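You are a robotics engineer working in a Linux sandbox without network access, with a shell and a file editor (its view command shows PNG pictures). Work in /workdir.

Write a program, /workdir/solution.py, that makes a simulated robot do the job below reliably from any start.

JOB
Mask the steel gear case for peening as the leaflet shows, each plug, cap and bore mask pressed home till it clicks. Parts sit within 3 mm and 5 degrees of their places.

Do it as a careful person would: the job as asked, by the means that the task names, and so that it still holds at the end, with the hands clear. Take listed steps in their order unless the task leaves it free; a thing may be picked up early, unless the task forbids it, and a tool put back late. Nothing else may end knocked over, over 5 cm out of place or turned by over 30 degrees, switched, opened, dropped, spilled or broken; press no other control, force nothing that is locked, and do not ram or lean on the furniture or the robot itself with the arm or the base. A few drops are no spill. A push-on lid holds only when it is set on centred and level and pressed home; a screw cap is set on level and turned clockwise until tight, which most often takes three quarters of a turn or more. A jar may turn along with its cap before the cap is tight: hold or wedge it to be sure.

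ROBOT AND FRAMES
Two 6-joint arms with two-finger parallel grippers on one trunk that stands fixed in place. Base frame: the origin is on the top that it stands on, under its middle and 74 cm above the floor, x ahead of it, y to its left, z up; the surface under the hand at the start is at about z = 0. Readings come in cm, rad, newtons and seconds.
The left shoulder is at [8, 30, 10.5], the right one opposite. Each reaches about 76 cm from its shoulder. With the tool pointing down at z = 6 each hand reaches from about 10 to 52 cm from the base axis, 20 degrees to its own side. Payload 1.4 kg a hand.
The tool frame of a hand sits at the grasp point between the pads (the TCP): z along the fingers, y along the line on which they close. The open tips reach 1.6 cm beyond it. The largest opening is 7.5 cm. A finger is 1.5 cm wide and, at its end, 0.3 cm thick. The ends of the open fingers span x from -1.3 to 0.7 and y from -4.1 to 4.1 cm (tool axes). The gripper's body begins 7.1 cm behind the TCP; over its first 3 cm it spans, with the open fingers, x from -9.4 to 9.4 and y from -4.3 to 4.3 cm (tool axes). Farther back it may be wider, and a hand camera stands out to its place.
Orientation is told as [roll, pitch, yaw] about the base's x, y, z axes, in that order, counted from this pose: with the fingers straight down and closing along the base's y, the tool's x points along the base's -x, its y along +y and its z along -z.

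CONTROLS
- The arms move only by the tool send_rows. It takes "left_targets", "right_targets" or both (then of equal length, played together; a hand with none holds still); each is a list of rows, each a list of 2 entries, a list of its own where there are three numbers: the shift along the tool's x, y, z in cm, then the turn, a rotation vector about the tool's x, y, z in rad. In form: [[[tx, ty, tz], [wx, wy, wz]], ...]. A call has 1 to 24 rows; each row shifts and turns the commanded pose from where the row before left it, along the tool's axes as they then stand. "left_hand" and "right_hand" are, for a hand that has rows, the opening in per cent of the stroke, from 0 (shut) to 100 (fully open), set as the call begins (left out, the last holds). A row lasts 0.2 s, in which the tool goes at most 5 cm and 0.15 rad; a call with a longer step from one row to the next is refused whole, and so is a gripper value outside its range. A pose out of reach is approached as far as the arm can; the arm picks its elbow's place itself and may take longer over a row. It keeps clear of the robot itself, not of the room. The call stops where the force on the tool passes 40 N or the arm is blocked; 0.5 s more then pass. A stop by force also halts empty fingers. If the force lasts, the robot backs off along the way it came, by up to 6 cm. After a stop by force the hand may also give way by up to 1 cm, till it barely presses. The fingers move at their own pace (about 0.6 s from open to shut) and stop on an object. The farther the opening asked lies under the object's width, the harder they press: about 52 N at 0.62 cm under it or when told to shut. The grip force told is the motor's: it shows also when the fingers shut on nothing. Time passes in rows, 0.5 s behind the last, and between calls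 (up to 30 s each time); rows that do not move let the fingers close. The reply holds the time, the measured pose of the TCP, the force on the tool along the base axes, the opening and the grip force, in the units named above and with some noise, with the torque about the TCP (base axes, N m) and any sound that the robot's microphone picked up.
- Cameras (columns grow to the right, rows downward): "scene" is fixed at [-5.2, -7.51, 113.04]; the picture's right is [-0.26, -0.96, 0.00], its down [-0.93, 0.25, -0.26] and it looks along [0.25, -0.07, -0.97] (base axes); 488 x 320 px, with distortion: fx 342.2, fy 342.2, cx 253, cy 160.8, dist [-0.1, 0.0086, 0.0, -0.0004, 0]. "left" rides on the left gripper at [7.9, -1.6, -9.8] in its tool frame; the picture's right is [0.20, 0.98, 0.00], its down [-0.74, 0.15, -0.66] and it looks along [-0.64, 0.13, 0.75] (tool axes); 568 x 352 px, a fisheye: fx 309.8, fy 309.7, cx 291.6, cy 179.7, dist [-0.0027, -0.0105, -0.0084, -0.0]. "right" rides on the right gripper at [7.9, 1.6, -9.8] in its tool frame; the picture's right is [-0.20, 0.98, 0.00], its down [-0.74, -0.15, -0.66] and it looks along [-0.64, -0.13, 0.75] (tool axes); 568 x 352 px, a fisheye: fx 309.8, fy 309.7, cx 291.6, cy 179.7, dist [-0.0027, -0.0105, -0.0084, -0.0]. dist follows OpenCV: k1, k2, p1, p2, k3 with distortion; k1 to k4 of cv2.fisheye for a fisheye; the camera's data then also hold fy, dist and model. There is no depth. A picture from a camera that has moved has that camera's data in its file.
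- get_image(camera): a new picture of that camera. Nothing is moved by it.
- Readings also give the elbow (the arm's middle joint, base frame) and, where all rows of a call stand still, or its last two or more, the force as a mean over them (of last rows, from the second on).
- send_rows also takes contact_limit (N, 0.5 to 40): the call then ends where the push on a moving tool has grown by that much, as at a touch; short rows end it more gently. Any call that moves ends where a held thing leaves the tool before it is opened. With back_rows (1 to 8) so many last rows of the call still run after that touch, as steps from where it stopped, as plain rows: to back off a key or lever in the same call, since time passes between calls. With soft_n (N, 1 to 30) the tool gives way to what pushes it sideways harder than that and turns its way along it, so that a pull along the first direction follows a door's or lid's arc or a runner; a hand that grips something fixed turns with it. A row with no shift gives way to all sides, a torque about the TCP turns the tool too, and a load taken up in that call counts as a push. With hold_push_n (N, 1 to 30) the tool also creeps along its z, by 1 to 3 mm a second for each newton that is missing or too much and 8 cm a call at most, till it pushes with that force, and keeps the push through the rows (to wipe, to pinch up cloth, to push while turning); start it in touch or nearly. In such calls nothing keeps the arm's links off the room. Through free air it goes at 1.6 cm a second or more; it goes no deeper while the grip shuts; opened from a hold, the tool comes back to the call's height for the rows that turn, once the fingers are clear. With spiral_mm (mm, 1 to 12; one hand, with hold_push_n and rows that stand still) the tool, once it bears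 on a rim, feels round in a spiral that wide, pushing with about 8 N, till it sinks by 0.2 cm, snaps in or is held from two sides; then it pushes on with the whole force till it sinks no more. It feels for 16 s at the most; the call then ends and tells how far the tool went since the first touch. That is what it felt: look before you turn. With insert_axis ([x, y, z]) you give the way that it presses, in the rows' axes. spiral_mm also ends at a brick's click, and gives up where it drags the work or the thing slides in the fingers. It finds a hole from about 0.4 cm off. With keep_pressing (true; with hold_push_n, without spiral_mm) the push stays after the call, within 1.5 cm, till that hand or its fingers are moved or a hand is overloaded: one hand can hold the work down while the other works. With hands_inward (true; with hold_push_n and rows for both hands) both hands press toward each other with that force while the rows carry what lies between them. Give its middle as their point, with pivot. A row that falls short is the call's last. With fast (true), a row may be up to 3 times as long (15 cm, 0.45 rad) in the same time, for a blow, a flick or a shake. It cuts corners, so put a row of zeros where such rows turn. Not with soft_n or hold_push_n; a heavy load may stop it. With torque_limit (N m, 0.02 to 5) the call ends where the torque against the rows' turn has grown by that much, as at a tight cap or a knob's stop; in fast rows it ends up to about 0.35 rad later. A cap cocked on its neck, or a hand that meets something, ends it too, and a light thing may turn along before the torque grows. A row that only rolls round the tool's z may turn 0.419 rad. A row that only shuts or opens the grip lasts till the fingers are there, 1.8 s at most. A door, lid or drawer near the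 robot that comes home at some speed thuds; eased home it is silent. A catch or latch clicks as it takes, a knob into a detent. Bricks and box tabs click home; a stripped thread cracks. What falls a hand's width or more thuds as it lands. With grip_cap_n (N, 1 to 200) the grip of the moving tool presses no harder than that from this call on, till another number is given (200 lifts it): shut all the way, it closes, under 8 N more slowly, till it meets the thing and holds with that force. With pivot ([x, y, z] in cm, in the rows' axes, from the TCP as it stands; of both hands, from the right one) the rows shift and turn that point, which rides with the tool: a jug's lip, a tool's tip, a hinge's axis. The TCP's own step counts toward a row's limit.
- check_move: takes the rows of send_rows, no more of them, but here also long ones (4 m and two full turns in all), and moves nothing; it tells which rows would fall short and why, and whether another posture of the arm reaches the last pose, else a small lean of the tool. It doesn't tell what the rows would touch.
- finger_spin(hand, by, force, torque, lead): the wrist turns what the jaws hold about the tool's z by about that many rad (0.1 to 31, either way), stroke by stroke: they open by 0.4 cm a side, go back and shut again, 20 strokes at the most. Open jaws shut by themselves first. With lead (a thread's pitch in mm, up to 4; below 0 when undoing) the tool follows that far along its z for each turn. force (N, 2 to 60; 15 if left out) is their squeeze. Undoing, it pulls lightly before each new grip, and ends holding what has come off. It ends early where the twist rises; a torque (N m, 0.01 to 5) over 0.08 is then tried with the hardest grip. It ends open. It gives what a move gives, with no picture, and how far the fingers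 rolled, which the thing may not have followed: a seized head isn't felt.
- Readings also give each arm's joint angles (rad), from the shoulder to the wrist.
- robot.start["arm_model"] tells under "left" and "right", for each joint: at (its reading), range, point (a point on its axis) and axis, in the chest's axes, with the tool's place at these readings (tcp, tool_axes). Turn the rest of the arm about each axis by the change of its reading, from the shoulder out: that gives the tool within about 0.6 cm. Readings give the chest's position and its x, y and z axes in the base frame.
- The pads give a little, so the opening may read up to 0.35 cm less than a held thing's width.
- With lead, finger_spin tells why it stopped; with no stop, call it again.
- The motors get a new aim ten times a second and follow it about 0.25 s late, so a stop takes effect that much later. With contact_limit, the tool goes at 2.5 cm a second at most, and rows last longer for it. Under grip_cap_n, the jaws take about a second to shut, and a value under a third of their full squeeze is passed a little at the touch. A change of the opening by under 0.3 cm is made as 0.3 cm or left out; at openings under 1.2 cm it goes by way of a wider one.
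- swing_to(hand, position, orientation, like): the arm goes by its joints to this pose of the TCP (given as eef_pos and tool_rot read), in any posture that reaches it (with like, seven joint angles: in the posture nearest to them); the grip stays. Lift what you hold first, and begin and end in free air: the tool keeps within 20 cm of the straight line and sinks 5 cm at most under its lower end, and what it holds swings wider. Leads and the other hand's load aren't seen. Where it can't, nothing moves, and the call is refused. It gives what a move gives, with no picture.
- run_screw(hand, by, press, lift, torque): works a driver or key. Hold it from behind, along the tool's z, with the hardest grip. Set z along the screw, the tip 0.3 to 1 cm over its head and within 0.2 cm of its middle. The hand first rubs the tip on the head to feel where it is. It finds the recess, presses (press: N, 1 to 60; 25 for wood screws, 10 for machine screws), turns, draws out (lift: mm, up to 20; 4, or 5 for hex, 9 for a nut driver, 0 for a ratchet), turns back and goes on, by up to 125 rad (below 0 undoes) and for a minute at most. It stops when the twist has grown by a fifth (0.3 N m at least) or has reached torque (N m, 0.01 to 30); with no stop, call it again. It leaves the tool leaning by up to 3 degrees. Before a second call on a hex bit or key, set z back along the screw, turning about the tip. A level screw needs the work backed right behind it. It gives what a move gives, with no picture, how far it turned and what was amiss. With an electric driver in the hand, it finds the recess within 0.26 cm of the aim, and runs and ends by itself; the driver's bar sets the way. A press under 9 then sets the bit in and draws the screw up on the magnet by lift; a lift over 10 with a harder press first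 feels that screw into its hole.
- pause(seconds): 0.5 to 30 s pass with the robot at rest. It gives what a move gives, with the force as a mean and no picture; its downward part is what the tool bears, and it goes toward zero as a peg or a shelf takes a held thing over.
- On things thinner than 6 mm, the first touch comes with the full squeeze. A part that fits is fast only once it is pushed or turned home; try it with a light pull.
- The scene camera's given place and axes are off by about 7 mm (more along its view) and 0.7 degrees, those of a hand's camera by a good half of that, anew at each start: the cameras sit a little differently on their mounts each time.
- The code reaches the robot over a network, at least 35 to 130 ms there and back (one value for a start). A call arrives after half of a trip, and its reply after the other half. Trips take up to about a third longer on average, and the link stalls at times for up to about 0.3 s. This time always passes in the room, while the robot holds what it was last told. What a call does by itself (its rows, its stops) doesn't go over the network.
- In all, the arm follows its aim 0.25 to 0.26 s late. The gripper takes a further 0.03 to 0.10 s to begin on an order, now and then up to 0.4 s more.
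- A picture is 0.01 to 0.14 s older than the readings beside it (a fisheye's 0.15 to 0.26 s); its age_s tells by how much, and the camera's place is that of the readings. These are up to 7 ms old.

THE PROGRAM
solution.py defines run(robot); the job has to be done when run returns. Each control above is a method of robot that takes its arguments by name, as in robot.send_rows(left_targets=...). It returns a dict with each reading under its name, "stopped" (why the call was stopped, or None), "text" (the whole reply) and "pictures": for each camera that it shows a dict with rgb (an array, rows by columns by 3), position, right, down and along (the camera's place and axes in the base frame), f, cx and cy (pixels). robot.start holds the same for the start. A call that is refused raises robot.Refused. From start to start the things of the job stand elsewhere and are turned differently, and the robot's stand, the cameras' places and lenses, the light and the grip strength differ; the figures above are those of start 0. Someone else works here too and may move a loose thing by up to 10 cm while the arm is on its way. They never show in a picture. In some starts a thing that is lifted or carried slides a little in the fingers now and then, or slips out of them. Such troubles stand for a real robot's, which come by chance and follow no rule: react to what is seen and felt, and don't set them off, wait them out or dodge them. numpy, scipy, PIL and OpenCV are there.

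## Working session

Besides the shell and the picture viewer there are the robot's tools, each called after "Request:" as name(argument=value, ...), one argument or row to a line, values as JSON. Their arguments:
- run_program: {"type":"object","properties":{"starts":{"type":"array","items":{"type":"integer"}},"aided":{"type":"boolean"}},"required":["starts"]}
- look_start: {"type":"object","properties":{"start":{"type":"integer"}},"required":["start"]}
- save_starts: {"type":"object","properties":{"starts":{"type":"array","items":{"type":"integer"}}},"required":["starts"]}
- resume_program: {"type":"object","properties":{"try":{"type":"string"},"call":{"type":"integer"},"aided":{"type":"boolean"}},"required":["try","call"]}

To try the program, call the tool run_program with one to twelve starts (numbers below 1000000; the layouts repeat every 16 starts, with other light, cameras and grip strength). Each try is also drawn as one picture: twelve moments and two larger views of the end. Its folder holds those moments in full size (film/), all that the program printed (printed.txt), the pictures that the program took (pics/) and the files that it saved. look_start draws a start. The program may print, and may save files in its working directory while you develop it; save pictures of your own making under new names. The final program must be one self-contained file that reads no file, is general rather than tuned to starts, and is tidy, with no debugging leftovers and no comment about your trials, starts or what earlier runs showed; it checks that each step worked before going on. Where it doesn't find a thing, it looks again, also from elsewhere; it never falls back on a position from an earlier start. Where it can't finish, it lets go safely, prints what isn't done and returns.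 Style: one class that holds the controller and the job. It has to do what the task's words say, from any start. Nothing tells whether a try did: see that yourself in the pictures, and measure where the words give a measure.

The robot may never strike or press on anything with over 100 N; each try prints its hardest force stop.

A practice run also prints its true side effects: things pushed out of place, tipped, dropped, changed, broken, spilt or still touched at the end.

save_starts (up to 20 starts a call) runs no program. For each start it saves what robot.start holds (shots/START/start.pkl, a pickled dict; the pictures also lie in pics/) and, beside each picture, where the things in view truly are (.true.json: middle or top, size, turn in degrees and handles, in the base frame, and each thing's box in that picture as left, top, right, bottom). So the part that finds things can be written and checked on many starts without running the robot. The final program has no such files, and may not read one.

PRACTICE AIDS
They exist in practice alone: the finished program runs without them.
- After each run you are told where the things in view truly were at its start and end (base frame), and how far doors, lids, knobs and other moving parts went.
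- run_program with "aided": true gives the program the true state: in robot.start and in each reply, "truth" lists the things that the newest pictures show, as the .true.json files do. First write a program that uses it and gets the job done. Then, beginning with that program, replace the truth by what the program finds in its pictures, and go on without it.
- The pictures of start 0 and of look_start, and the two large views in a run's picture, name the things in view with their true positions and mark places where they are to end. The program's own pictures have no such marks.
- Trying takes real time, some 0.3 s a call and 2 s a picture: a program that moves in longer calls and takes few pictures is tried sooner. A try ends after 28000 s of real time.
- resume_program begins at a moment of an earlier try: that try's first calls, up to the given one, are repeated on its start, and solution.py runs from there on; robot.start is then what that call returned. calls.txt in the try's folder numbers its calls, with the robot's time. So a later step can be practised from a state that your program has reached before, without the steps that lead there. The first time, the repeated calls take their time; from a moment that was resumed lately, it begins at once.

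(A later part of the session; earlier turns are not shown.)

```bash
cd /workdir; cat src/b_things.py src/d_plan.py; cat dev_tail.py
```

```text
# ---------------------------------------------------------------- the case and the parts

BOSS_TOP = 3.0
PLATE = (8.4, 13.6, 1.5)
# By the kind of part that goes there: radius of the boss, radius and height of its hole or pin.
BOSSES = {"green": (3.89, 2.94, 3.0), "orange": (3.09, 2.14, 3.0), "red": (1.04, 0.34, 3.0),
          "yellow": (1.34, 0.64, 3.0), "blue": (1.1, 0.3, 5.0), "white": (1.0, 0.4, 4.1)}
HALF_OF_SEATS = [("blue", 6.4, 11.0), ("red", 6.4, 6.6), ("red", 6.4, 2.2), ("yellow", 6.4, -2.2),
                 ("red", 6.4, -6.6), ("blue", 6.4, -11.0), ("white", 2.1, -11.6), ("yellow", 2.1, 11.6)]
SEATS = [("green", 0.0, 4.5), ("orange", 0.0, -5.4)] + [
    (kind, sign * x, sign * y) for kind, x, y in HALF_OF_SEATS for sign in (1, -1)]
ORDER = ("green", "orange", "red", "yellow", "blue", "white")
NAMES = {"green": "large bore mask", "orange": "small bore mask", "red": "red plug", "yellow": "yellow plug",
         "blue": "blue cap", "white": "white cap"}


def stopper(tip, shank, flange, handle, length):
    return [[(0, tip), (0.32, shank), (1.0, shank)], [(1.0, flange), (1.2, flange)],
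            [(1.2, handle), (length - 0.1, handle), (length, handle - 0.1)]]


def part_type(shape, lying, give, take):
    """A kind of part, as a stack of round pieces, each given by (height, radius) along its profile.

    lying: the angle of its axis to the vertical when it lies on its side. give: how much of it the hand covers
    that passes it on. take: how much of its head the hand covers that fits it.
    """
    profile = np.vstack(shape)
    return SimpleNamespace(shape=shape, profile=profile, length=profile[-1, 0], radius=profile[:, 1].max(),
                           head=shape[-1][0][1], foot=shape[0][1][1], is_cap=len(shape) == 1,
                           lying=lying and np.radians(lying), give=give, take=take)


PARTS = {
    "green": part_type(stopper(2.8, 2.9, 3.5, 1.05, 3.4), None, None, 1.6),
    "orange": part_type(stopper(2.0, 2.1, 2.7, 1.05, 3.4), None, None, 1.6),
    "red": part_type(stopper(0.23, 0.32, 0.8, 0.6, 2.8), 97, 0.8, 1.3),
    "yellow": part_type(stopper(0.52, 0.6, 1.1, 0.745, 2.8), 103, 0.8, 1.3),
    "blue": part_type([[(0, 0.68), (2.47, 0.68), (2.6, 0.55)]], 90, 0.95, 1.15),
    "white": part_type([[(0, 0.8), (1.64, 0.8), (1.8, 0.64)]], 90, 0.65, 0.75),
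}


def along(place, height):
    """The point at this height on a part's axis."""
    return place[..., :3, 3] + place[..., :3, 2] * height


def middle(place, kind):
    return along(place, PARTS[kind].length / 2)


def underside(place, kind):
    """The z of a part's lowest point."""
    rise = place[..., 2, 2, None]
    heights, radii = PARTS[kind].profile.T
    return place[..., 2, 3] + (heights * rise - radii * np.sqrt(np.maximum(1 - rise ** 2, 0))).min(-1)


def part_points(kind):
    return np.vstack([ring(8) * radius + UP * height for height, radius in PARTS[kind].profile])


def seat_place(case, index):
    """The pose of a part that is home in this seat."""
    kind, x, y = SEATS[index]
    return case @ pose([x, y, BOSS_TOP if PARTS[kind].is_cap else BOSS_TOP - 1.0])


def ring(count):
    angle = np.arange(count) * 2 * np.pi / count
    return np.stack([np.cos(angle), np.sin(angle), 0 * angle], -1)


def case_edges(filled=()):
    """Points on the sharp edges of the case, with the way each edge runs, less those that parts cover."""
    points, ways = [], []
    for index, (kind, x, y) in enumerate(SEATS):
        outer, inner, top = BOSSES[kind]
        for radius, height in [(outer, BOSS_TOP)] + ([] if index in filled else [(inner, top)]):
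            circle = ring(int(10 + 12 * radius))
            points.append(circle * radius + [x, y, height])
            ways.append(np.cross(UP, circle))
    for sign, axis in product((1, -1), (0, 1)):
        run = np.arange(2.4 - PLATE[1 - axis], PLATE[1 - axis] - 2.3, 0.7)
        way = np.eye(3)[1 - axis]
        points.append(run[:, None] * way + np.eye(3)[axis] * sign * PLATE[axis] + UP * PLATE[2])
        ways.append(np.tile(way, (len(run), 1)))
    return np.vstack(points), np.vstack(ways)


def finger_edges(gap):
    """Points on the outline of both fingers in the tool's frame, running clockwise as the camera sees them."""
    points, ways = [], []
    for start, end, count in zip(FINGER_OUTLINE, FINGER_OUTLINE[1:], (12, 10, 6, 2, 12, 12)):
        share = (np.arange(count) + 0.5) / count * 0.84 + 0.08
        points.append(start + share[:, None] * (end - start) + [0, gap / 2, 0])
        ways.append(np.tile(unit(end - start), (count, 1)))
    points, ways = np.vstack(points), np.vstack(ways)
    return np.vstack([points, points * [1, -1, 1]]), np.vstack([ways, ways * [-1, 1, -1]])


# ---------------------------------------------------------------- ways to hold a part

# A part's head is held at this angle to the fingers: the push then runs through the wrist, and the foot shows.
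SLANT = 0.22
CELL = 0.25
GRID = np.stack(np.meshgrid(np.arange(-8, 74, CELL), np.arange(-92, 70, CELL), [0.0], indexing="ij"), -1)[:, :, 0]
HALF_TURN = pose(axes=turn(UP * np.pi))
HEADINGS = turn(np.radians(np.arange(0, 360, 10))[:, None] * UP)


def cells(points):
    index = np.round((points[..., :2] - GRID[0, 0, :2]) / CELL).astype(int)
    return np.clip(index[..., 0], 0, GRID.shape[0] - 1), np.clip(index[..., 1], 0, GRID.shape[1] - 1)


def raise_disc(heights, centre, radius, top):
    (first_x, last_x), (first_y, last_y) = cells(np.array([centre - radius, centre + radius]))
    window = np.s_[first_x:last_x + 1, first_y:last_y + 1]
    within = np.linalg.norm(GRID[window][..., :2] - centre[:2], axis=-1) <= radius
    heights[window] = np.maximum(heights[window], top * within)


def backed(tools, by):
    return tools @ pose(-UP * by)


def reach(hand, points):
    """How far points lie from a hand's shoulder, seen from above."""
    return np.hypot(points[..., 0] - 6, points[..., 1] - 30 * SIDE[hand])


def loose_part(kind, spot, worth, place=None):
    """A part on the bench. worth: how surely it is there. heading: the summed evidence of where its head points."""
    return SimpleNamespace(kind=kind, spot=spot, worth=worth, place=place, fails=0,
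                           heading=np.zeros(3) if place is None else 2 * place[:3, 2])


def head_hold(kind, take):
    """A part's pose in the tool's frame when its head is held and its foot points ahead."""
    return pose([MIDDLE, 0, TIP], turn([0, SLANT, 0])) @ pose(UP * (PARTS[kind].length - take), DOWN)


def way_in(kind):
    """How far a part goes into or onto its seat."""
    return BOSSES[kind][2] - BOSS_TOP if PARTS[kind].is_cap else 1.0


def centred(grip, kind):
    """A part's pose in the tool's frame once the pads have squared it between them, if they hold it by its sides."""
    if abs(grip[1, 2]) > 0.5:
        return grip
    axes = axes_from(grip[:3, 2] * [1, 0, 1], np.cross([0, 1, 0], grip[:3, 2]))
    return pose(middle(grip, kind) * [1, 0, 1] - axes[:, 2] * PARTS[kind].length / 2, axes)


def rests(grip, kind):
    """Poses, on the bench at the origin, in which to set down a held part: the most useful ones first."""
    place, part = pose(axes=DOWN) @ grip, PARTS[kind]
    axis = place[:3, 2]
    if part.lying is None or (part.is_cap and axis[2] > 0.9):
        tilts = [0]
    else:
        tilts = [part.lying, 0.7, np.pi - 0.85, 0, np.pi]
    for tilt in tilts:
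        wanted = unit(axis * [1, 1, 0] + [1e-6, 0, 0]) * np.sin(tilt) + UP * np.cos(tilt)
        across = np.cross(axis, wanted)
        rest = pose(axes=turn(unit(across) * np.arctan2(np.linalg.norm(across), axis @ wanted)) @ place[:3, :3])
        yield shifted(rest, -middle(rest, kind) * [1, 1, 0] - UP * underside(rest, kind))


def grips(kind, place):
    """Ways to take a part that rests in this pose, each with the tool's pose, the opening, its use and its cost.

    The use is "fit" where the part can go straight to its seat, "pass" where the other hand can take
    its head, and "move" where it can only be put down elsewhere.
    """
    part, axis, found = PARTS[kind], place[:3, 2], []
    floor = underside(place, kind) + 0.12

    def add(use, axes, anchor, tool_x, depth, width, cost):
        for spare in (0.9, 0.45):
            tools = pose(anchor - axes @ [tool_x, 0, TIP - depth], axes)
            tips = list(product((FINGER[-1, 1], EDGE), np.array([-1, 1]) * ((width + spare) / 2 + 0.27), [TIP]))
            back = np.maximum(floor - carry(tools, tips)[..., 2].min(-1), 0) / -axes[:, 2, 2]
            keep = depth - back > 0.28
            found.append(SimpleNamespace(tools=backed(tools, back[:, None])[keep], gap=width + spare, use=use,
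                                         cost=(cost + 0.15 * (spare < 0.9))[keep]))

    if abs(axis[2]) > 0.9:
        top = along(place, part.length * (axis[2] > 0))
        width = 2 * part.head + 0.4 if axis[2] > 0 else 2 * part.radius
        down = -UP if abs(axis[2]) > 0.985 else -axis * np.sign(axis[2])
        for slant in SLANT + np.array([0, -0.15, 0.15, -0.3, 0.35, -0.55, -0.8]):
            use = "fit" if axis[2] > 0 and abs(slant - SLANT) < 0.32 else "move"
            add(use, axes_from(down, HEADINGS[:, 0]) @ turn([0, -slant, 0]), top + 0.6 * down, 0.0,
                part.take - 0.6 + 0.4 * part.is_cap, width, np.full(len(HEADINGS), abs(slant - SLANT)))
        return found
    level = unit(axis * [1, 1, 0])
    leans, cants = np.array(list(product(np.arange(-0.75, 0.76, 0.125), (0, -0.1, 0.1, -0.2, 0.2, -0.3, 0.3)))).T
    leaning = turn(cants[:, None] * [1, 0, 0]) @ turn(leans[:, None] * [0, 1, 0])
    cost = 0.2 * np.abs(leans) + 0.6 * np.abs(cants)
    axes = axes_from(-UP, level) @ leaning
    ahead = np.arcsin(axes[:, :, 2] @ axis)
    clear = (ahead > -0.12) & (ahead < 0.8)
    add("pass", axes[clear], along(place, part.give), EDGE, 0.75, 2 * part.radius, cost[clear])
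    for sign in (1, -1):
        add("move", axes_from(-UP, sign * level) @ leaning, along(place, part.length / 2 if part.is_cap else 2.2),
            0.0, 0.75, 2 * part.radius, cost)
        for angle in np.radians([20, 35, 70, 90, 110, 145, 160]):
            across = part.length * np.sin(angle) + 2 * part.head * abs(np.cos(angle)) + 0.3
            add("move", axes_from(-UP, sign * turn(UP * angle) @ level) @ leaning, middle(place, kind),
                0.0, 0.75, across, cost + 0.25 + 0.3 * abs(np.sin(2 * angle)))
    return found


def taker_poses(place, giver, kind, take):
    """The two poses in which a hand holds a part's head with its fingers across those of the giver."""
    across = giver[..., :3, 1]
    crossed = np.stack([axes_from(place[..., :3, 2], sign * across) for sign in (1, -1)])
    return pose(place[..., :3, 3], crossed) @ np.linalg.inv(head_hold(kind, take))


def blocked_by_hand(view, tool, gap):
    """The pixels of a hand camera's picture that its own gripper fills."""
    mask = np.zeros(view.rgb.shape[:2], np.uint8)
    for finger in finger_points(gap):
        for piece in (finger[:, 2] > -1.3, finger[:, 2] < -1.1):
            fill_hull(mask, project(view, carry(tool, finger[piece])))
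    fill_hull(mask, project(view, carry(tool, list(product((-9.4, 1.5), (-5.5, 0, 5.5), (-5.2, -7.1))))))
    return mask




# ======== development tail
import pickle as _pk, time as _tm, traceback as _tb
np.set_printoptions(precision=2, suppress=True, linewidth=170)
_LOG = []
_NOTES = open("notes.txt", "w")
def note(*a): print(*a, file=_NOTES, flush=True)
class Recorder:
    def __init__(s, robot): s.r = robot; s.start = robot.start; s.Refused = robot.Refused; _LOG.append(("start", {}, robot.start)); s.n = 0
    def __getattr__(s, name):
        def f(**k):
            s.n += 1
            try: r = getattr(s.r, name)(**k)
            except s.Refused as e: _LOG.append((name, k, str(e))); note("   refused", name, e); raise
            _LOG.append((name, k, r))
            if name == "check_move": return r
            extra = [l for l in r["text"].split("\n") if l and not l.startswith(("left_", "right_", "left joints", "right joints", "chest", "clock", "stops so far"))] if name != "get_image" else []
            if r.get("stopped") or extra: note("   reply", s.n, name, r.get("stopped"), extra)
            return r
        return f
_track = track_part
_VIEWS = []
def track_part(view, kind, place, spread, span, squash=1.0):
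    f = _track(view, kind, place, spread, span, squash)
    if span or spread[1] == 0.1:
        note("   track", view.n, kind, spread[1], None if not f else f"share {f.share:.2f} hits {f.hits} sq {squash:.2f} moved {(middle(f.place,kind)-middle(place,kind))} turn {np.degrees(np.arccos(min(1,f.place[:3,2]@place[:3,2]))):.0f} mid {middle(f.place,kind)} tilt {np.degrees(np.arccos(f.place[2,2])):.0f}")
        _VIEWS.append((view.n, kind, view.pose, place, f and f.place, f and f.share, view.hands, spread, span, squash))
    return f
_evidence = cap_evidence
def cap_evidence(view, kind, place, squash=1.0):
    e = _evidence(view, kind, place, squash); note("   evidence %.1f" % e, "axis", place[:3, 2]); return e
class Dev(Masker):
    def look(s, camera):
        v = super().look(camera); v.n = s.robot.n; return v
    def see_case(s, view, case=None):
        f = super().see_case(view, case)
        note("   case", view.n, view.camera, None if not f else f"share {f.share:.2f} hits {f.hits} off {step_between(s.case, view.pose @ f.seen) * [1,1,1,57,57,57]}")
        return f
    def plan_pick(s, part):
        p = super().plan_pick(part); note("   plan", p.hand, p.use, round(p.gap, 2), "z", p.tool[:3, 2]); return p
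    def settle(s, hand, goal, point, within, tries=3):
        n = s.robot.n; super().settle(hand, goal, point, within, tries)
        note("   settle", s.robot.n - n, (carry(s.tool(hand), [point]) - carry(goal, [point]))[0] @ goal[:3, :3])
    def shut(s, hand, kind, place, use):
        try: super().shut(hand, kind, place, use)
        finally: note("   shut", hand, s.gap(hand), s.now[hand + "_gripper_force"], s.held[hand] and s.held[hand].grip[:3, 3])
    def see_held(s, view, hand):
        super().see_held(view, hand); g = s.held[hand].grip; note("   held foot", g[:3, 3], "axis", g[:3, 2])
    def see_mouth(s, hand, seat, learn=False):
        m = super().see_mouth(hand, seat, learn); T = s.tool(hand); y = unit(T[:3, 1] * [1, 1, 0]); A = np.array([np.cross(UP, y), y, UP]); s.A = A
        note("   mouth", s.robot.n, "foot-mouth", A @ (s.foot(hand)[0] - m[:3, 3]), "way %.3f" % s.off_aim(hand, m[:3, 3])[1], "tilt", np.degrees(A @ ((T @ s.held[hand].grip)[:3, 2] - m[:3, 2]))[:2]); s.mouth = m; return m
    def trim(s, hand, point):
        n = s.robot.n; w = s.off_aim(hand, point)[1]; super().trim(hand, point); note("   trim", s.robot.n - n, "%.3f -> %.3f" % (w, s.off_aim(hand, point)[1]))
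    def lower(s, hand, by):
        super().lower(hand, by); note("   lower %.2f" % by, "foot-mouth", s.A @ (s.foot(hand)[0] - s.mouth[:3, 3]), "F", s.now[hand + "_ft_force"])
    def dip(s, hand, mouth):
        r = super().dip(hand, mouth); note("   dipped", r, s.A @ (s.foot(hand)[0] - mouth[:3, 3]), "F", s.now[hand + "_ft_force"], s.gap(hand)); return r
    def feel_grip(s, hand, seat):
        g = s.held[hand].grip; super().feel_grip(hand, seat); note("   felt", s.held[hand].grip[:3, 3] - g[:3, 3])
    def seated(s, hand, seat):
        r = super().seated(hand, seat); note("   seated", r, seat, len(s.filled)); return r
    def press(s, hand):
        n = s.robot.n; r = super().press(hand)
        note("   pressed", r, "calls", s.robot.n - n, s.held[hand] and s.A @ (s.foot(hand)[0] - s.mouth[:3, 3]), "F", s.now.get(hand + "_mean force"), s.now[hand + "_ft_force"], s.gap(hand)); return r
    def sweep(s, views=()):
        super().sweep(views)
        for h in SIDE: note("errors", h, np.degrees(s.errors[h][:10]), s.errors[h][10:13], np.degrees(s.errors[h][13:]))
        note("case", s.case[:3, 3], [(p.kind, p.spot[:2].round(0).tolist(), round(float(p.worth), 2)) for p in sorted(s.parts, key=lambda p: p.kind)])
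        cv2.imwrite("map.png", np.clip(s.heights()[::-1, ::-1] * 20, 0, 255).astype(np.uint8))
def _wrap(name):
    base = getattr(Dev, name)
    def f(s, *a, **k):
        if name != "advance": note(f"[{s.robot.n} t={s.now['clock']:.0f} real={_tm.time()-_T0:.0f}]", name, *[(x.kind, x.spot) if hasattr(x, "spot") else x for x in a if isinstance(x, (str, int, np.integer)) or hasattr(x, "spot")])
        try: return base(s, *a, **k)
        except RuntimeError as e:
            if name in ("advance", "prepare"): note("!!", e)
            raise
    setattr(Dev, name, f)
for _n in ("prepare", "sweep", "advance", "fetch", "examine", "pick", "put_down", "pass_on", "fit", "back_off"): _wrap(_n)
_T0 = _tm.time()
#EXTRA
def run(robot):
    m = Dev(Recorder(robot))
    try: m.run()
    except KeyboardInterrupt: pass
    except Exception: note(_tb.format_exc()); print(_tb.format_exc()[-1200:])
    finally:
        note("end", m.now["clock"], _tm.time() - _T0)
        _pk.dump((_LOG, _VIEWS, {k: v for k, v in m.__dict__.items() if k not in ("robot", "meetings", "now")}), open("log.pkl", "wb"))
```

```bash
cd /workdir; cat src/a_geom.py; cat rep.py
```

```text
"""Masks the steel gear case for peening, in the order of the leaflet.

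Lengths are in cm, angles in rad. A pose is a 4 x 4 matrix. A part's own frame has its
origin in the middle of the end that goes in first, and its z axis toward its head.
"""
from itertools import product
from types import SimpleNamespace

import cv2
import numpy as np
from scipy.ndimage import map_coordinates
from scipy.optimize import least_squares
from scipy.spatial import cKDTree
from scipy.spatial.transform import Rotation

# ---------------------------------------------------------------- the robot

SIDE = {"left": 1, "right": -1}
OTHER = {"left": "right", "right": "left"}
DOWN = np.diag([-1.0, 1.0, -1.0])
UP = np.array([0.0, 0.0, 1.0])
STROKE, PAD_GIVE = 7.5, 0.11
JOINT_LOW = np.array([-2.4, -1.53, 0.5, -1.53, -1.53, -2.05])
JOINT_HIGH = np.array([2.4, 2.05, 3.0, 1.53, 1.53, 2.05])
JOINT_FRICTION = np.array([4.0, 9.0, 6.0, 3.5, 4.5, 4.0]) / 1000
# The fingers in the tool's frame: z of the tips, x of the straight edge and of the middle of the tips.
TIP, EDGE, MIDDLE = 1.5, 0.68, 0.12
# Along a finger: z, the x of its slanting edge, its thickness.
FINGER = np.array([[-7.1, -9.4, 2.0], [-5.2, -9.4, 2.0], [-4.3, -7.1, 2.0], [-3.0, -5.0, 1.5],
                   [-1.2, -2.9, 0.76], [0.0, -1.8, 0.55], [TIP, -0.42, 0.27]])
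# The outline of a finger as its hand's camera sees it: x, way out from the pad, z.
FINGER_OUTLINE = np.array([[-3.93, 0.173, -2.311], [-1.797, 0.019, 0.0], [-0.406, 0.003, 1.5], [0.632, 0.007, 1.492],
                           [0.683, 0.268, 1.518], [0.678, 0.755, -1.217], [0.68, 2.003, -4.209]])


def turn(vector):
    return Rotation.from_rotvec(vector).as_matrix()


def unit(vector):
    vector = np.asarray(vector, float)
    return vector / (np.linalg.norm(vector, axis=-1, keepdims=True) + 1e-12)


def pose(position=(0, 0, 0), axes=np.eye(3)):
    position, axes = np.asarray(position, float), np.asarray(axes, float)
    result = np.zeros(np.broadcast_shapes(position.shape[:-1], axes.shape[:-2]) + (4, 4))
    result[..., :3, :3], result[..., :3, 3], result[..., 3, 3] = axes, position, 1
    return result


def axes_from(z, x):
    """Right-handed axes with this z and with x as near as can be to the one given."""
    z = unit(z)
    y = unit(np.cross(z, x))
    return np.stack(np.broadcast_arrays(np.cross(y, z), y, z), -1)


def nudge(step):
    return pose(step[..., :3], turn(step[..., 3:]))


def step_between(start, end):
    """The shift and turn, in the axes of start, that lead from start to end."""
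    change = np.linalg.inv(start) @ end
    return np.concatenate([change[..., :3, 3], Rotation.from_matrix(change[..., :3, :3]).as_rotvec()], -1)


def shifted(start, shift):
    return pose(shift) @ start


def adjoint(frame):
    """Takes a small shift and turn from the axes of this frame to those that it is given in."""
    axes = frame[:3, :3]
    return np.block([[axes, np.cross(frame[:3, 3], axes.T).T], [np.zeros((3, 3)), axes]])


def carry(frame, points):
    return np.asarray(points, float) @ np.swapaxes(frame[..., :3, :3], -1, -2) + frame[..., None, :3, 3]


def arm_shape(side, joints):
    """The tool's pose, and the places of shoulder, elbow and wrist, at these joint angles."""
    swing, shoulder, elbow, pitch, sway, roll = np.moveaxis(joints, -1, 0)
    zero = np.zeros_like(swing)
    out = np.stack([np.cos(swing), np.sin(swing), zero], -1)
    across = np.stack([-np.sin(swing), np.cos(swing), zero], -1)

    def link(angle):
        return out * np.sin(angle)[..., None] + UP * np.cos(angle)[..., None]

    total = shoulder + elbow + pitch
    at_shoulder = np.array([6.0, 30.0 * side, 10.49]) + 2 * out
    at_elbow = at_shoulder + 26.4 * link(shoulder)
    at_wrist = at_elbow + 25.224 * link(shoulder + elbow - 0.2402)
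    z = link(total) * np.cos(sway)[..., None] + across * np.sin(sway)[..., None]
    plain = link(total + np.pi / 2)
    x = plain * np.cos(roll)[..., None] + np.cross(z, plain) * np.sin(roll)[..., None]
    tcp = at_wrist + 7.4 * link(total) + 16.63 * z + 4.4 * x
    return pose(tcp, np.stack([x, np.cross(z, x), z], -1)), at_shoulder, at_elbow, at_wrist


def joints_for(side, tool):
    """The joint angles for a tool pose; out of reach, the elbow's angle comes out below zero."""
    x, z = tool[..., :3, 0], tool[..., :3, 2]
    hub = tool[..., :3, 3] - 16.63 * z - 4.4 * x - [6.0, 30.0 * side, 10.49]
    swing = np.arctan2(hub[..., 1], hub[..., 0])
    cos, sin = np.cos(swing), np.sin(swing)
    lean = np.arctan2(z[..., 0] * cos + z[..., 1] * sin, -z[..., 2])
    out = np.hypot(hub[..., 0], hub[..., 1]) - 2 - 7.4 * np.sin(lean)
    high = hub[..., 2] + 7.4 * np.cos(lean)
    fold = (out ** 2 + high ** 2 - 26.4 ** 2 - 25.224 ** 2) / (2 * 26.4 * 25.224)
    bend = np.arccos(np.clip(fold, -1, 1))
    shoulder = np.arctan2(out, high) - np.arctan2(25.224 * np.sin(bend), 26.4 + 25.224 * np.cos(bend))
    elbow = np.where(fold > 1, 1 - fold, bend + 0.2402)
    sway = np.arcsin(np.clip(z[..., 1] * cos - z[..., 0] * sin, -1, 1))
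    plain = -np.stack([np.cos(lean) * cos, np.cos(lean) * sin, np.sin(lean)], -1)
    roll = np.arctan2((np.cross(plain, x) * z).sum(-1), (plain * x).sum(-1))
    return np.stack([swing, shoulder, elbow, np.pi - lean - shoulder - elbow, sway, roll], -1)


def joint_error(side, joints, errors):
    """By how much the joints truly stand beyond their readings: offsets, and sag under the hand's weight."""
    tool, shoulder, elbow, wrist = arm_shape(side, joints)
    weight = tool[..., :3, 3] - 8 * tool[..., :3, 2] - 4 * tool[..., :3, 0]
    out = np.stack([np.cos(joints[..., 0]), np.sin(joints[..., 0]), 0 * joints[..., 0]], -1)
    levers = [((weight - joint) * out).sum(-1) for joint in (shoulder, elbow, wrist)]
    levers.append(-8.6 * np.sin(joints[..., 4]))
    result = errors[..., :6] + 0 * joints
    result[..., 1:5] += errors[..., 6:10] * np.stack(levers, -1) / 30
    return result


def finger_points(gap):
    """Points over the two fingers in the tool's frame, one array for each finger."""
    points = []
    for z in (TIP, 0.8, 0.0, -1.2, -2.2, -3.2, -4.3, -5.2):
        back, thickness = (np.interp(z, FINGER[:, 0], FINGER[:, k]) for k in (1, 2))
        for x in np.linspace(back, EDGE, 3 + int((EDGE - back) / 2.5)):
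            points += [[x, gap / 2, z], [x, gap / 2 + np.interp(x, [back, EDGE], [min(thickness, 0.9), thickness]), z]]
    return np.array(points), np.array(points) * [1, -1, 1]


def hand_points(gap):
    """Points over the fingers, and with some margin round the gripper's body, camera and wrist."""
    body = list(product((-10, -6, -2, 2, 6, 10.3), (-4.9, 0, 4.9), (-6.6, -11)))
    wrist = list(product((-9, 0), (-4.5, 4.5), (-15, -20))) + list(product((10.5,), (-4, 4), (-14,)))
    return np.vstack(finger_points(gap) + (body, wrist))


def in_fingers(points, gap, margin):
    """Whether points, given in the tool's frame, lie in a finger or within the margin of one."""
    x, out, z = points[..., 0], np.abs(points[..., 1]) - gap / 2, points[..., 2]
    return ((z < TIP + margin) & (x < EDGE + margin) & (x > np.interp(z, FINGER[:, 0], FINGER[:, 1]) - margin)
            & (out > -margin) & (out < np.interp(z, FINGER[:, 0], FINGER[:, 2]) + margin))


"""replay helper: views of a logged run with its final calibration"""
import pickle,sys,os
from core import *
np.set_printoptions(precision=2,suppress=True,linewidth=200)
def load(d):
    log,tv,st=pickle.load(open(f'/workdir/runs/{d}/log.pkl','rb'))
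    m=Masker(SimpleNamespace(start=log[0][2]))
    for k in ('errors','case','case_fits','finger_fits'): setattr(m,k,st[k])
    m.log,m.tv,m.st=log,tv,st
    return m
def pics(m): return [i for i,(n,k,r) in enumerate(m.log) if n=='get_image']
def view(m,i):
    cam=m.log[i][1]['camera'];j=i
    while m.log[j][0]=='get_image' or isinstance(m.log[j][2],str): j-=1
    m.now=m.log[j][2]
    v=make_view(m.log[i][2]['pictures'][cam]);v.camera,v.readings,v.n=cam,{h:(m.joints(h),m.gap(h)) for h in SIDE},i
    add_colours(v);return m.place_camera(v)
def crop(v,c,r=24,z=4,img=None):
    img=v.rgb if img is None else img
    M=np.array([[z,0,-z*(c[0]-r)],[0,z,-z*(c[1]-r)]],float)
    return cv2.warpAffine(img,M,(2*r*z,2*r*z),flags=cv2.INTER_CUBIC),M
def sheet(ims,cols,out='/workdir/tmp/a.png'):
    ims=list(ims);ims+=[0*ims[0]]*(-len(ims)%cols)
    cv2.imwrite(out,np.vstack([np.hstack(ims[i:i+cols]) for i in range(0,len(ims),cols)])[...,::-1])
def label(im,t): return cv2.putText(np.ascontiguousarray(im),t,(2,12),0,.42,(255,0,255),1)
```

```bash
cd /workdir; cat src/c_vision.py
```

```text
# ---------------------------------------------------------------- pictures

def make_view(picture):
    axes = Rotation.from_matrix(np.array([picture[name] for name in ("right", "down", "along")], float).T)
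    return SimpleNamespace(rgb=np.asarray(picture["rgb"]), told=pose(picture["position"], axes.as_matrix()),
                           focal=np.array([picture["f"], picture.get("fy", picture["f"])], float),
                           centre=np.array([picture["cx"], picture["cy"]], float),
                           dist=np.array(picture.get("dist", np.zeros(5)), float),
                           fisheye=picture.get("model") == "fisheye")


def lens_gain(view, square):
    k = view.dist
    if view.fisheye:
        return 1 + square * (k[0] + square * (k[1] + square * (k[2] + square * k[3])))
    return 1 + square * (k[0] + square * (k[1] + square * k[4]))


def pixels(view, points):
    """Where points, given in the camera's frame, show in its picture."""
    off = np.hypot(points[..., 0], points[..., 1]) + 1e-9
    if view.fisheye:
        spread = np.minimum(np.arctan2(off, points[..., 2]), 1.25)
    else:
        spread = np.minimum(off / np.maximum(points[..., 2], 1e-3), 1.5)
    return points[..., :2] * (spread * lens_gain(view, spread ** 2) / off)[..., None] * view.focal + view.centre


def project(view, points):
    return pixels(view, (np.asarray(points, float) - view.pose[:3, 3]) @ view.pose[:3, :3])


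def rays(view, spots):
    """The directions, in the base frame, in which these pixels look."""
    flat = (np.asarray(spots, float) - view.centre) / view.focal
    seen = np.linalg.norm(flat, axis=-1, keepdims=True) + 1e-9
    spread = seen
    for _ in range(8):
        spread = np.minimum(seen / lens_gain(view, spread ** 2), 1.3)
    angle = spread if view.fisheye else np.arctan(spread)
    return np.concatenate([flat / seen * np.sin(angle), np.cos(angle)], -1) @ view.pose[:3, :3].T


def on_level(view, spots, height):
    """Where the rays of these pixels meet a level plane."""
    way = rays(view, spots)
    return view.pose[:3, 3] + way * ((height - view.pose[2, 3]) / np.minimum(way[..., 2], -1e-3))[..., None]


def inside(view, spots, border=0):
    size = np.array(view.rgb.shape[1::-1])
    return ((spots >= border) & (spots <= size - 1 - border)).all(-1)


def sample(image, spots):
    if image.ndim == 3:
        return np.stack([sample(image[..., channel], spots) for channel in range(image.shape[2])], -1)
    return map_coordinates(image, [spots[..., 1], spots[..., 0]], output=np.float32, order=1, mode="nearest")


def fill_hull(mask, spots, value=1):
    hull = cv2.convexHull(np.round(np.clip(spots, -2000, 2000) * 8).astype(np.int32))
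    cv2.fillConvexPoly(mask, hull, value, shift=3)


def grown(mask, by):
    return cv2.dilate(mask.astype(np.uint8), cv2.getStructuringElement(cv2.MORPH_ELLIPSE, (2 * by + 1,) * 2))


def slopes(view, blur):
    grey = cv2.GaussianBlur(np.sqrt(view.rgb.mean(2, dtype=np.float32) + 5), (0, 0), blur)
    return np.dstack([cv2.Sobel(grey, cv2.CV_32F, 1, 0), cv2.Sobel(grey, cv2.CV_32F, 0, 1)]) / 8


def edge_pixels(view, seen, points, ways):
    """Pixels and unit normals of a thing's edge points, for its pose in the camera's frame."""
    spots = pixels(view, carry(seen, points))
    along = unit(pixels(view, carry(seen, points + 0.01 * ways)) - spots)
    return spots, np.stack([along[:, 1], -along[:, 0]], -1)


def edge_match(slope, spots, normals, cap):
    """How much better the picture's edges run along the expected ones than across them, for each point."""
    column = np.clip(np.round(spots[..., 0]).astype(int), 0, slope.shape[1] - 1)
    row = np.clip(np.round(spots[..., 1]).astype(int), 0, slope.shape[0] - 1)
    right, down = slope[row, column, 0], slope[row, column, 1]
    return (np.minimum(np.abs(right * normals[:, 0] + down * normals[:, 1]), cap)
            - np.minimum(np.abs(right * normals[:, 1] - down * normals[:, 0]), cap))


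def fit_edges(view, seen, edges, strength, reaches, stiffness, expected=None):
    """Moves a thing's pose in the camera's frame till its edges lie on those of the picture.

    edges(pose) gives its edge points and their ways, strength(spots, normals, reach) how much of an edge
    shows at pixels along each normal (1 is a clear one). Stiffness holds the pose near the expected one.
    """
    expected = seen if expected is None else expected
    nudges = nudge(np.eye(6) * 1e-4)
    for reach in reaches:
        points, ways = edges(seen)
        spots, normals = edge_pixels(view, seen, points, ways)
        keep = inside(view, spots, 4)
        points, spots, normals = points[keep], spots[keep], normals[keep]
        if len(points) < 8:
            return None
        offsets = np.arange(-reach, reach + 0.01, 0.5)
        shown = strength(spots[:, None] + normals[:, None] * offsets[:, None], normals[:, None], reach)
        best = (shown * (1 - 0.3 * (offsets / reach) ** 2)).argmax(1)
        middle, rows = np.clip(best, 1, len(offsets) - 2), np.arange(len(best))
        before, peak, after = (shown[rows, middle + k] for k in (-1, 0, 1))
        off = offsets[middle] + np.clip(0.25 * (before - after) / np.minimum(before - 2 * peak + after, -1e-6),
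                                        -0.5, 0.5)
        trust = np.where((best == middle) & (peak > 0.2), np.minimum(peak, 1), 0)
        goal = spots + normals * off[:, None]
        for _ in range(4):
            spots = pixels(view, carry(seen, points))
            miss = ((goal - spots) * normals).sum(1)
            rates = ((pixels(view, carry(seen @ nudges, points)) - spots) * normals).sum(-1).T / 1e-4
            weight = trust / (1 + (miss / (0.25 * reach)) ** 2) / (0.4 * reach) ** 2
            firmness, pull = rates.T @ (rates * weight[:, None]), rates.T @ (miss * weight)
            step = np.linalg.solve(firmness + stiffness, pull + stiffness @ step_between(seen, expected))
            seen = seen @ nudge(step)
    hits = (trust > 0) & (np.abs(miss) < 0.9)
    return SimpleNamespace(seen=seen, firmness=firmness, hits=int(hits.sum()),
                           share=hits.sum() / max(1, (shown.max(1) >= 0).sum()),
                           scatter=np.sqrt((trust * np.minimum(miss ** 2, 1)).sum() / max(trust.sum(), 1)))


def outline(view, seen, shape, squash=1.0):
    """The points that make the silhouette of a round part, which a grip may have squashed along its y."""
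    circle, hulls = ring(36) * [1, squash, 1], []
    for piece in shape:
        corners = np.vstack([circle * radius + UP * height for height, radius in piece])
        spots = pixels(view, carry(seen, corners))
        order = cv2.convexHull(spots.astype(np.float32), returnPoints=False).ravel()
        hulls.append((corners[order], spots[order]))
    points, ways = [], []
    for corners, spots in hulls:
        corners, spots = np.vstack([corners, corners[:1]]), np.vstack([spots, spots[:1]])
        run = np.r_[0, np.cumsum(np.linalg.norm(np.diff(spots, axis=0), axis=1))]
        marks = np.linspace(0, run[-1], int(np.clip(run[-1] / 2, 8, 110)), endpoint=False)
        piece = np.clip(np.searchsorted(run, marks, side="right") - 1, 0, len(run) - 2)
        way = corners[piece + 1] - corners[piece]
        here = corners[piece] + way * ((marks - run[piece]) / (np.diff(run)[piece] + 1e-9))[:, None]
        at, free = pixels(view, carry(seen, here)), np.ones(len(here), bool)
        for others, hull in hulls:
            if len(others) != len(corners) - 1 or not np.array_equal(others, corners[:-1]):
                side = unit(np.roll(hull, -1, 0) - hull)
                free &= (((at[:, None] - hull) * side[:, ::-1] * [1, -1]).sum(-1)).max(1) > 1.0
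        points.append(here[free])
        ways.append(unit(way[free]))
    return np.vstack(points), np.vstack(ways)


def silhouette(view, place, shape, mask, corner=(0, 0), upper=np.inf):
    """Draws a part into a mask, or only so many cm of it from its top down."""
    for piece in shape:
        corners = carry(place, np.vstack([ring(16) * radius + UP * height for height, radius in piece]))
        fill_hull(mask, project(view, corners[corners[:, 2] > corners[:, 2].max() - upper]) - corner)
    return mask


def ramp(values, zero, one):
    return np.clip((values - zero) / (one - zero), 0, 1)


def near_mean(image, weights):
    """For each pixel, the weighted mean of the nearest pixels that have any weight."""
    total, weight = (sum(share * cv2.GaussianBlur(values[::4, ::4].astype(np.float32), (0, 0), blur)
                         for share, blur in ((1, 3), (0.02, 14))) for values in (image * weights, weights))
    return cv2.resize((total + 1.2e-4) / (weight + 2e-4), image.shape[::-1])


def add_colours(view):
    """Says for each pixel how much it looks like each kind of part, with the bench's wood as the measure."""
    rgb = cv2.GaussianBlur(view.rgb.astype(np.float32), (0, 0), 0.6) + 1
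    hue, depth, light = np.moveaxis(cv2.cvtColor(rgb[::4, ::4] / 256, cv2.COLOR_RGB2HSV), -1, 0)
    wooden = (hue > 22) & (hue < 42) & (depth > 0.3) & (depth < 0.68) & (light > 0.3) & (light < 0.98)
    view.tones = rgb.copy()
    if wooden.sum() > 2000:
        wood = np.median(rgb[::4, ::4][wooden] / rgb[::4, ::4, 1][wooden][:, None], 0)
        rgb *= (np.array([1.26, 1.0, 0.71]) / wood).astype(np.float32)
    hue, depth, light = np.moveaxis(cv2.cvtColor(rgb / 256, cv2.COLOR_RGB2HSV), -1, 0)
    hue = (hue + 60) % 360 - 60
    lit, redness = ramp(light, 0.06, 0.13), rgb[..., 0] / rgb[..., 1]
    view.wood = (redness < 1.48) & (hue > 21) & (hue < 50) & (depth > 0.26) & (depth < 0.72) & (light > 0.2)
    wood_light, wood_depth = (near_mean(image, view.wood * ramp(light, 0.3, 0.6)) for image in (light, depth))
    white = ramp(light / wood_light, 0.7, 0.9) * ramp(depth / wood_depth, 0.7, 0.5)
    view.light = light
    view.like = {
        "red": ramp(hue, 19, 14) * ramp(hue, -40, -20) * ramp(depth, 0.45, 0.62) * lit,
        "orange": ramp(hue, 12, 17) * ramp(redness, 1.42, 1.58) * ramp(depth, 0.45, 0.55) * lit,
        "yellow": ramp(hue, 33, 38) * ramp(hue, 70, 60) * ramp(depth, 0.52, 0.7) * lit,
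        "green": ramp(hue, 75, 100) * ramp(hue, 180, 160) * ramp(depth, 0.2, 0.38) * lit,
        "blue": ramp(hue, 190, 205) * ramp(hue, 260, 240) * ramp(depth, 0.25, 0.45) * ramp(light, 0.05, 0.12),
        "white": cv2.morphologyEx(white, cv2.MORPH_OPEN, np.ones((3, 3))),
    }
    view.coloured = sum(view.like[kind] for kind in ORDER if kind != "white") > 0.5


def hidden_by_fingers(view, points):
    """Whether a finger stands between the camera and these points."""
    trail = points[:, None] + unit(view.pose[:3, 3] - points)[:, None] * np.arange(0.1, 9, 0.14)[:, None]
    hidden = np.zeros(len(points), bool)
    for tool, gap in view.hands:
        if np.linalg.norm(points.mean(0) - tool[:3, 3]) < 12:
            hidden |= in_fingers(carry(np.linalg.inv(tool), trail), gap, 0.05).any(1)
    return hidden


def part_strength(view, kind):
    """Edge strength for a part: a change of colour, with the part's own colour on the inner side only."""
    def strength(spots, normals, reach):
        outer, inner = (sample(view.tones, spots + by * normals) for by in (0.5, -0.5))
        change = np.linalg.norm((outer - inner) / (inner.mean(1, keepdims=True) + 12), axis=-1)
        if kind == "white":
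            return change / 0.1
        inner, outer = (sample(view.like[kind], spots + by * normals) for by in (-2, 2.5))
        return change / 0.12 * ramp(inner, 0.1, 0.4) * ramp(outer, 0.95, 0.6)

    return strength


def track_part(view, kind, place, spread, span, squash=1.0):
    """Fits a part whose pose is roughly known. Spread: the doubt in cm across and along the view and in rad."""
    part, strength = PARTS[kind], part_strength(view, kind)
    from_base = np.linalg.inv(view.pose)

    def edges(seen):
        points, ways = outline(view, seen, part.shape, squash)
        shown = ~hidden_by_fingers(view, carry(view.pose @ seen, points))
        return points[shown], ways[shown]

    seen = expected = from_base @ place
    sight = unit(middle(seen, kind))
    points, ways = edges(seen)
    if len(points) < 8 or not inside(view, pixels(view, middle(seen, kind)), 5):
        return None
    if span:
        spots, normals = edge_pixels(view, seen, points[::2], ways[::2])
        shifts = np.array(list(product(np.linspace(-span, span, 2 * int(span / 1.4) + 1), repeat=2)))
        score = np.minimum(strength(spots[:, None] + shifts, normals[:, None], 2), 1.5).mean(0)
        shift = shifts[(score * (1 - 0.2 * (shifts ** 2).sum(1) / span ** 2)).argmax()]
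        way = rays(view, pixels(view, middle(seen, kind)) + shift) @ view.pose[:3, :3]
        seen = shifted(seen, (way - sight) * np.linalg.norm(middle(seen, kind)))
    to_middle = adjoint(pose(-UP * part.length / 2))
    sight = sight @ seen[:3, :3]
    stiffness = np.diag([spread[0] ** -2] * 3 + [spread[2] ** -2] * 2 + [1e4])
    stiffness[:3, :3] += np.outer(sight, sight) * (spread[1] ** -2 - spread[0] ** -2)
    fit = fit_edges(view, seen, edges, strength, (4, 3, 2, 2), to_middle.T @ stiffness @ to_middle, expected)
    if fit:
        fit.place = view.pose @ fit.seen
    return fit


def blobs(view, kind):
    """The patches of a kind's colour that are large enough for it: each one's place on the bench, and its pixels."""
    part = PARTS[kind]
    count, labels, boxes, centres = cv2.connectedComponentsWithStats(
        ((view.like[kind] > 0.5) & ~view.blocked).astype(np.uint8))
    spots = on_level(view, centres, 1.6 if kind == "white" else min(part.radius, 1.2))
    sizes = boxes[:, 4] * ((spots - view.pose[:3, 3]) ** 2).sum(1) / view.focal.prod()
    usual = np.pi * part.radius ** 2 if part.lying is None else part.length * 2 * part.head * 0.85
    return [SimpleNamespace(spot=spots[k], centre=centres[k], mask=labels == k, size=sizes[k] / usual)
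            for k in range(1, count) if boxes[k, 4] >= 5 and 0.25 < sizes[k] / usual < 3]


def resting_guesses(view, kind, blob, floors):
    """Poses in which a part may rest where the patch shows, the best match first."""
    part = PARTS[kind]
    tilts = [0] if part.lying is None else [part.lying, 0.85, np.pi - 0.85, np.pi, 0]
    reach = int(2.5 * np.sqrt(blob.mask.sum())) + 8
    corner = np.maximum(np.round(blob.centre).astype(int) - reach, 0)
    window = np.s_[corner[1]:corner[1] + 2 * reach, corner[0]:corner[0] + 2 * reach]
    shown, free = blob.mask[window], ~view.blocked[window]
    lit, guesses = 0.6 if kind == "white" else np.inf, []
    for floor, tilt in product(floors, tilts):
        best = []
        for heading in np.radians(np.arange(0, 360 if 0 < tilt < np.pi else 1, 12)):
            place = pose(axes=turn(UP * heading) @ turn([0, tilt, 0]))
            height = floor - underside(place, kind) + middle(place, kind)[2]
            place, centre = shifted(place, -middle(place, kind)), blob.centre
            for _ in range(3):
                moved = shifted(place, on_level(view, centre, height))
                drawn = (silhouette(view, moved, part.shape, np.zeros(shown.shape, np.uint8), corner, lit) > 0) & free
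                if drawn.any():
                    centre = centre + blob.centre - corner - np.argwhere(drawn).mean(0)[::-1]
            best.append(((drawn & shown).sum() / (drawn | shown).sum(), moved))
        usual = tilt == part.lying or (tilt == 0 and kind in ("green", "orange", "white"))
        guesses += [SimpleNamespace(match=match, place=place, odd=(not usual) + 0.5 * (floor > 0))
                    for match, place in sorted(best, key=lambda guess: -guess[0])[:1]]
    return sorted(guesses, key=lambda guess: 0.04 * guess.odd - guess.match)


def slid(view, place, point, rise):
    """A part's pose when it is moved along the line of sight to one of its points, so that it rises by so much."""
    sight = point - view.pose[:3, 3]
    return shifted(place, sight * rise / sight[2])


def flipped(place, kind):
    return place @ pose(UP * PARTS[kind].length, DOWN)


def cap_evidence(view, kind, place, squash=1.0):
    """How strongly a picture says that a cap lies as given (above zero) or the other way round (below zero).

    The closed end has bevelled corners. The open end is darker in its middle than on its rim.
    """
    facing = unit(view.pose[:3, 3] - middle(place, kind)) @ place[:3, 2]
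    fits = [track_part(view, kind, tried, (0.4, 0.3, 0.1), 0, squash) for tried in (place, flipped(place, kind))]
    if None in fits:
        return 0.0
    tones = []
    for radii, percent in (((0.12, 0.24, 0.33), 15), ((PARTS[kind].head - 0.13,), 20)):
        points = carry(fits[int(facing > 0)].place, np.vstack([ring(24) * [r, r * squash, 0] for r in radii]))
        points = points[~hidden_by_fingers(view, points)]
        tones.append(np.percentile(sample(view.light, project(view, points)), percent) if len(points) else 1.0)
    closed = np.clip((tones[0] / (tones[1] + 1e-3) - 0.88) / 0.08, -4, 2) * ramp(abs(facing), 0.2, 0.4)
    bevel = 12 * (fits[1].scatter - fits[0].scatter) * ramp(abs(facing), 0.75, 0.55)
    return (np.sign(facing) * closed + bevel) * ramp(max(fit.share for fit in fits), 0.55, 0.85)


def case_strength(view, covered):
    by_blur = {}

    def strength(spots, normals, reach):
        if reach not in by_blur:
            by_blur[reach] = slopes(view, 0.4 + 0.16 * reach)
        across = np.abs((sample(by_blur[reach], spots) * normals).sum(-1)) / 0.6
        return np.where(sample(covered, spots[:, spots.shape[1] // 2])[:, None] > 0.5, -1, across)

    return strength


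def search_case(view, seen, filled, covered):
    """The case's pose in a hand camera's frame, when the camera's own pose is off by centimetres."""
    points, ways = (array[::2] for array in case_edges(filled))
    slope = slopes(view, 2.0) * (1 - covered[..., None])
    shifts = np.array(list(product(range(-48, 49, 3), repeat=2)))
    best = (-np.inf,)
    for rise, yaw in product((-1.6, -0.8, 0, 0.8, 1.6), (-0.05, 0, 0.05)):
        tried = seen @ pose(UP * rise, turn(UP * yaw))
        spots, normals = edge_pixels(view, tried, points, ways)
        keep = inside(view, spots)
        score = edge_match(slope, spots[keep] + shifts[:, None], normals[keep], 0.3).sum(1)
        if keep.any() and score.max() > best[0]:
            best = (score.max(), tried, spots[keep], shifts[score.argmax()])
    if len(best) == 1:
        return seen
    _, tried, spots, shift = best
    before, after = (rays(view, at) @ view.pose[:3, :3] for at in (spots, spots + shift))
    return pose(axes=Rotation.align_vectors(after, before)[0].as_matrix()) @ tried


def find_case_from_above(view, filled):
    """The best place for the case in the scene picture, and how much it stands out from any other place."""
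    cell, half = 0.3, 56
    xs, ys = np.arange(-5, 72, cell), np.arange(-80, 62, cell)
    spots = project(view, np.stack(np.meshgrid(xs, ys, [BOSS_TOP], indexing="ij"), -1)[:, :, 0])
    above = SimpleNamespace(rgb=sample(view.rgb.astype(np.float32), spots))
    slope = slopes(above, 0.9) * inside(view, spots)[..., None]
    steep = np.linalg.norm(slope, axis=-1) + 1e-6
    doubled = (slope[..., 1] + 1j * slope[..., 0]) ** 2 / steep ** 2 * np.minimum(steep, 0.5)
    points, ways = case_edges(filled)
    yaws, scores = np.radians(np.arange(0, 360, 2.5)), []
    for yaw in yaws:
        row, column = (np.round(points @ turn(UP * yaw).T / cell).astype(int)[:, :2] + half).T
        pattern = np.zeros((2 * half + 1,) * 2, complex)
        pattern[row, column] = -((ways[:, 0] + 1j * ways[:, 1]) * np.exp(1j * yaw)) ** 2 / len(points)
        scores.append(sum(cv2.filter2D(side(doubled).astype(np.float32), -1, side(pattern).astype(np.float32),
                                       borderType=cv2.BORDER_CONSTANT) for side in (np.real, np.imag)))
    scores = np.array(scores)
    yaw, row, column = np.unravel_index(scores.argmax(), scores.shape)
    elsewhere = np.hypot(xs[:, None] - xs[row], ys - ys[column]) > 6
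    return pose([xs[row], ys[column], 0], turn(UP * yaws[yaw])), scores.max() / scores.max(0)[elsewhere].max()
```

```bash
cd /workdir; for s in 16 31 29; do echo == $s; grep -E "^\[|plan |!!|^end" runs/016_start$s/notes.txt | grep -v "fetch" | tail -32 | cut -c1-130; done
```

```text
== 16
   plan right move 2.5 z [-0.1   0.08 -0.99]
   plan right move 2.5 z [-0.09  0.08 -0.99]
[881 t=466 real=806] put_down right
[886 t=471 real=813] pick ('red', array([14.  ,  4.  ,  0.77]))
   plan right move 2.5 z [-0.1   0.08 -0.99]
   plan right move 2.5 z [-0.1   0.08 -0.99]
[972 t=486 real=851] put_down right
[977 t=490 real=857] pick ('red', array([14.  ,  4.  ,  0.77]))
   plan right move 2.5 z [-0.1   0.08 -0.99]
   plan right move 2.5 z [-0.1   0.08 -0.99]
[1063 t=504 real=895] put_down right
[1068 t=509 real=901] pick ('red', array([14.  ,  4.  ,  0.77]))
   plan right move 2.5 z [-0.1   0.08 -0.99]
   plan right move 2.5 z [-0.1   0.08 -0.99]
[1154 t=523 real=939] put_down right
[1159 t=528 real=945] pick ('red', array([14.  ,  4.  ,  0.77]))
   plan right move 2.5 z [-0.1   0.08 -0.99]
   plan right move 2.5 z [ 0.  0. -1.]
[1242 t=542 real=980] put_down right
[1247 t=547 real=987] pick ('red', array([14.  ,  8.  ,  0.77]))
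   plan right move 2.5 z [ 0.  0. -1.]
   plan right move 2.5 z [ 0.  0. -1.]
[1343 t=562 real=1027] put_down right
[1348 t=567 real=1035] pick ('red', array([14.  ,  4.  ,  0.77]))
   plan right move 2.5 z [ 0.  0. -1.]
   plan right move 2.5 z [-0.09  0.08 -0.99]
[1438 t=582 real=1080] put_down right
[1443 t=587 real=1087] pick ('red', array([14.  ,  4.  ,  0.77]))
   plan right move 2.5 z [-0.1   0.08 -0.99]
   plan right move 2.5 z [-0.09  0.08 -0.99]
[1532 t=603 real=1132] put_down right
end 611.6 1143.4357500076294
== 31
   plan left move 3.4 z [-0.17 -0.14 -0.98]
   plan left move 3.4 z [-0.17 -0.14 -0.98]
[1740 t=247 real=818] put_down left
[1745 t=252 real=826] pick ('green', array([14. , -4. ,  1.7]))
   plan left move 3.4 z [-0.17 -0.14 -0.98]
   plan left move 3.4 z [-0.17 -0.14 -0.98]
[1977 t=270 real=918] put_down left
[1982 t=275 real=924] pick ('green', array([14. , -4. ,  1.7]))
   plan left move 3.4 z [-0.17 -0.14 -0.98]
   plan left move 3.4 z [-0.17 -0.14 -0.98]
[2220 t=293 real=1019] put_down left
[2225 t=298 real=1028] pick ('green', array([14. , -4. ,  1.7]))
   plan left move 3.4 z [-0.17 -0.14 -0.98]
   plan left move 3.4 z [-0.17 -0.14 -0.98]
[2458 t=316 real=1130] put_down left
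[2463 t=320 real=1137] pick ('green', array([14. , -4. ,  1.7]))
   plan left move 3.4 z [-0.17 -0.14 -0.98]
   plan left move 3.4 z [-0.17 -0.14 -0.98]
[2697 t=339 real=1235] put_down left
[2702 t=343 real=1241] pick ('green', array([14. , -4. ,  1.7]))
   plan left move 3.4 z [-0.17 -0.14 -0.98]
   plan left move 3.4 z [-0.17 -0.14 -0.98]
[2932 t=362 real=1334] put_down left
[2937 t=367 real=1340] pick ('green', array([14. , -4. ,  1.7]))
   plan left move 3.4 z [-0.17 -0.14 -0.98]
   plan left move 3.4 z [-0.17 -0.14 -0.98]
[3167 t=386 real=1429] put_down left
[3172 t=390 real=1433] pick ('green', array([14. , -4. ,  1.7]))
   plan left move 3.4 z [-0.17 -0.14 -0.98]
   plan left move 3.4 z [-0.17 -0.14 -0.98]
[3404 t=409 real=1516] put_down left
end 416.7 1526.6822617053986
== 29
   plan right move 2.26 z [ 0.  0. -1.]
   plan right move 2.26 z [ 0.  0. -1.]
[2681 t=1935 real=3396] put_down right
[2686 t=1940 real=3403] pick ('blue', array([16.  , -6.  ,  0.68]))
   plan right move 2.26 z [ 0.  0. -1.]
   plan right move 2.26 z [ 0.  0. -1.]
[2731 t=1950 real=3425] put_down right
[2736 t=1955 real=3432] pick ('blue', array([16.  , -6.  ,  0.68]))
   plan right move 2.26 z [ 0.  0. -1.]
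   plan right move 2.26 z [ 0.  0. -1.]
[2780 t=1965 real=3453] put_down right
[2785 t=1970 real=3459] pick ('blue', array([16.  , -6.  ,  0.68]))
   plan right move 2.26 z [ 0.  0. -1.]
   plan right move 2.26 z [ 0.  0. -1.]
[2829 t=1980 real=3479] put_down right
[2834 t=1985 real=3485] pick ('blue', array([16.  , -6.  ,  0.68]))
   plan right move 2.26 z [ 0.  0. -1.]
   plan right move 2.26 z [ 0.  0. -1.]
[2878 t=1996 real=3507] put_down right
[2883 t=2000 real=3513] pick ('blue', array([16.  , -6.  ,  0.68]))
   plan right move 2.26 z [ 0.  0. -1.]
   plan right move 2.26 z [ 0.  0. -1.]
[2927 t=2011 real=3535] put_down right
[2932 t=2016 real=3542] pick ('blue', array([16.  , -6.  ,  0.68]))
   plan right move 2.26 z [ 0.  0. -1.]
   plan right move 2.26 z [ 0.  0. -1.]
[2976 t=2026 real=3563] put_down right
[2981 t=2031 real=3570] pick ('blue', array([16.  , -6.  ,  0.68]))
   plan right move 2.26 z [ 0.  0. -1.]
   plan right move 2.26 z [ 0.  0. -1.]
[3025 t=2041 real=3591] put_down right
end 2049.8 3599.766584634781
```

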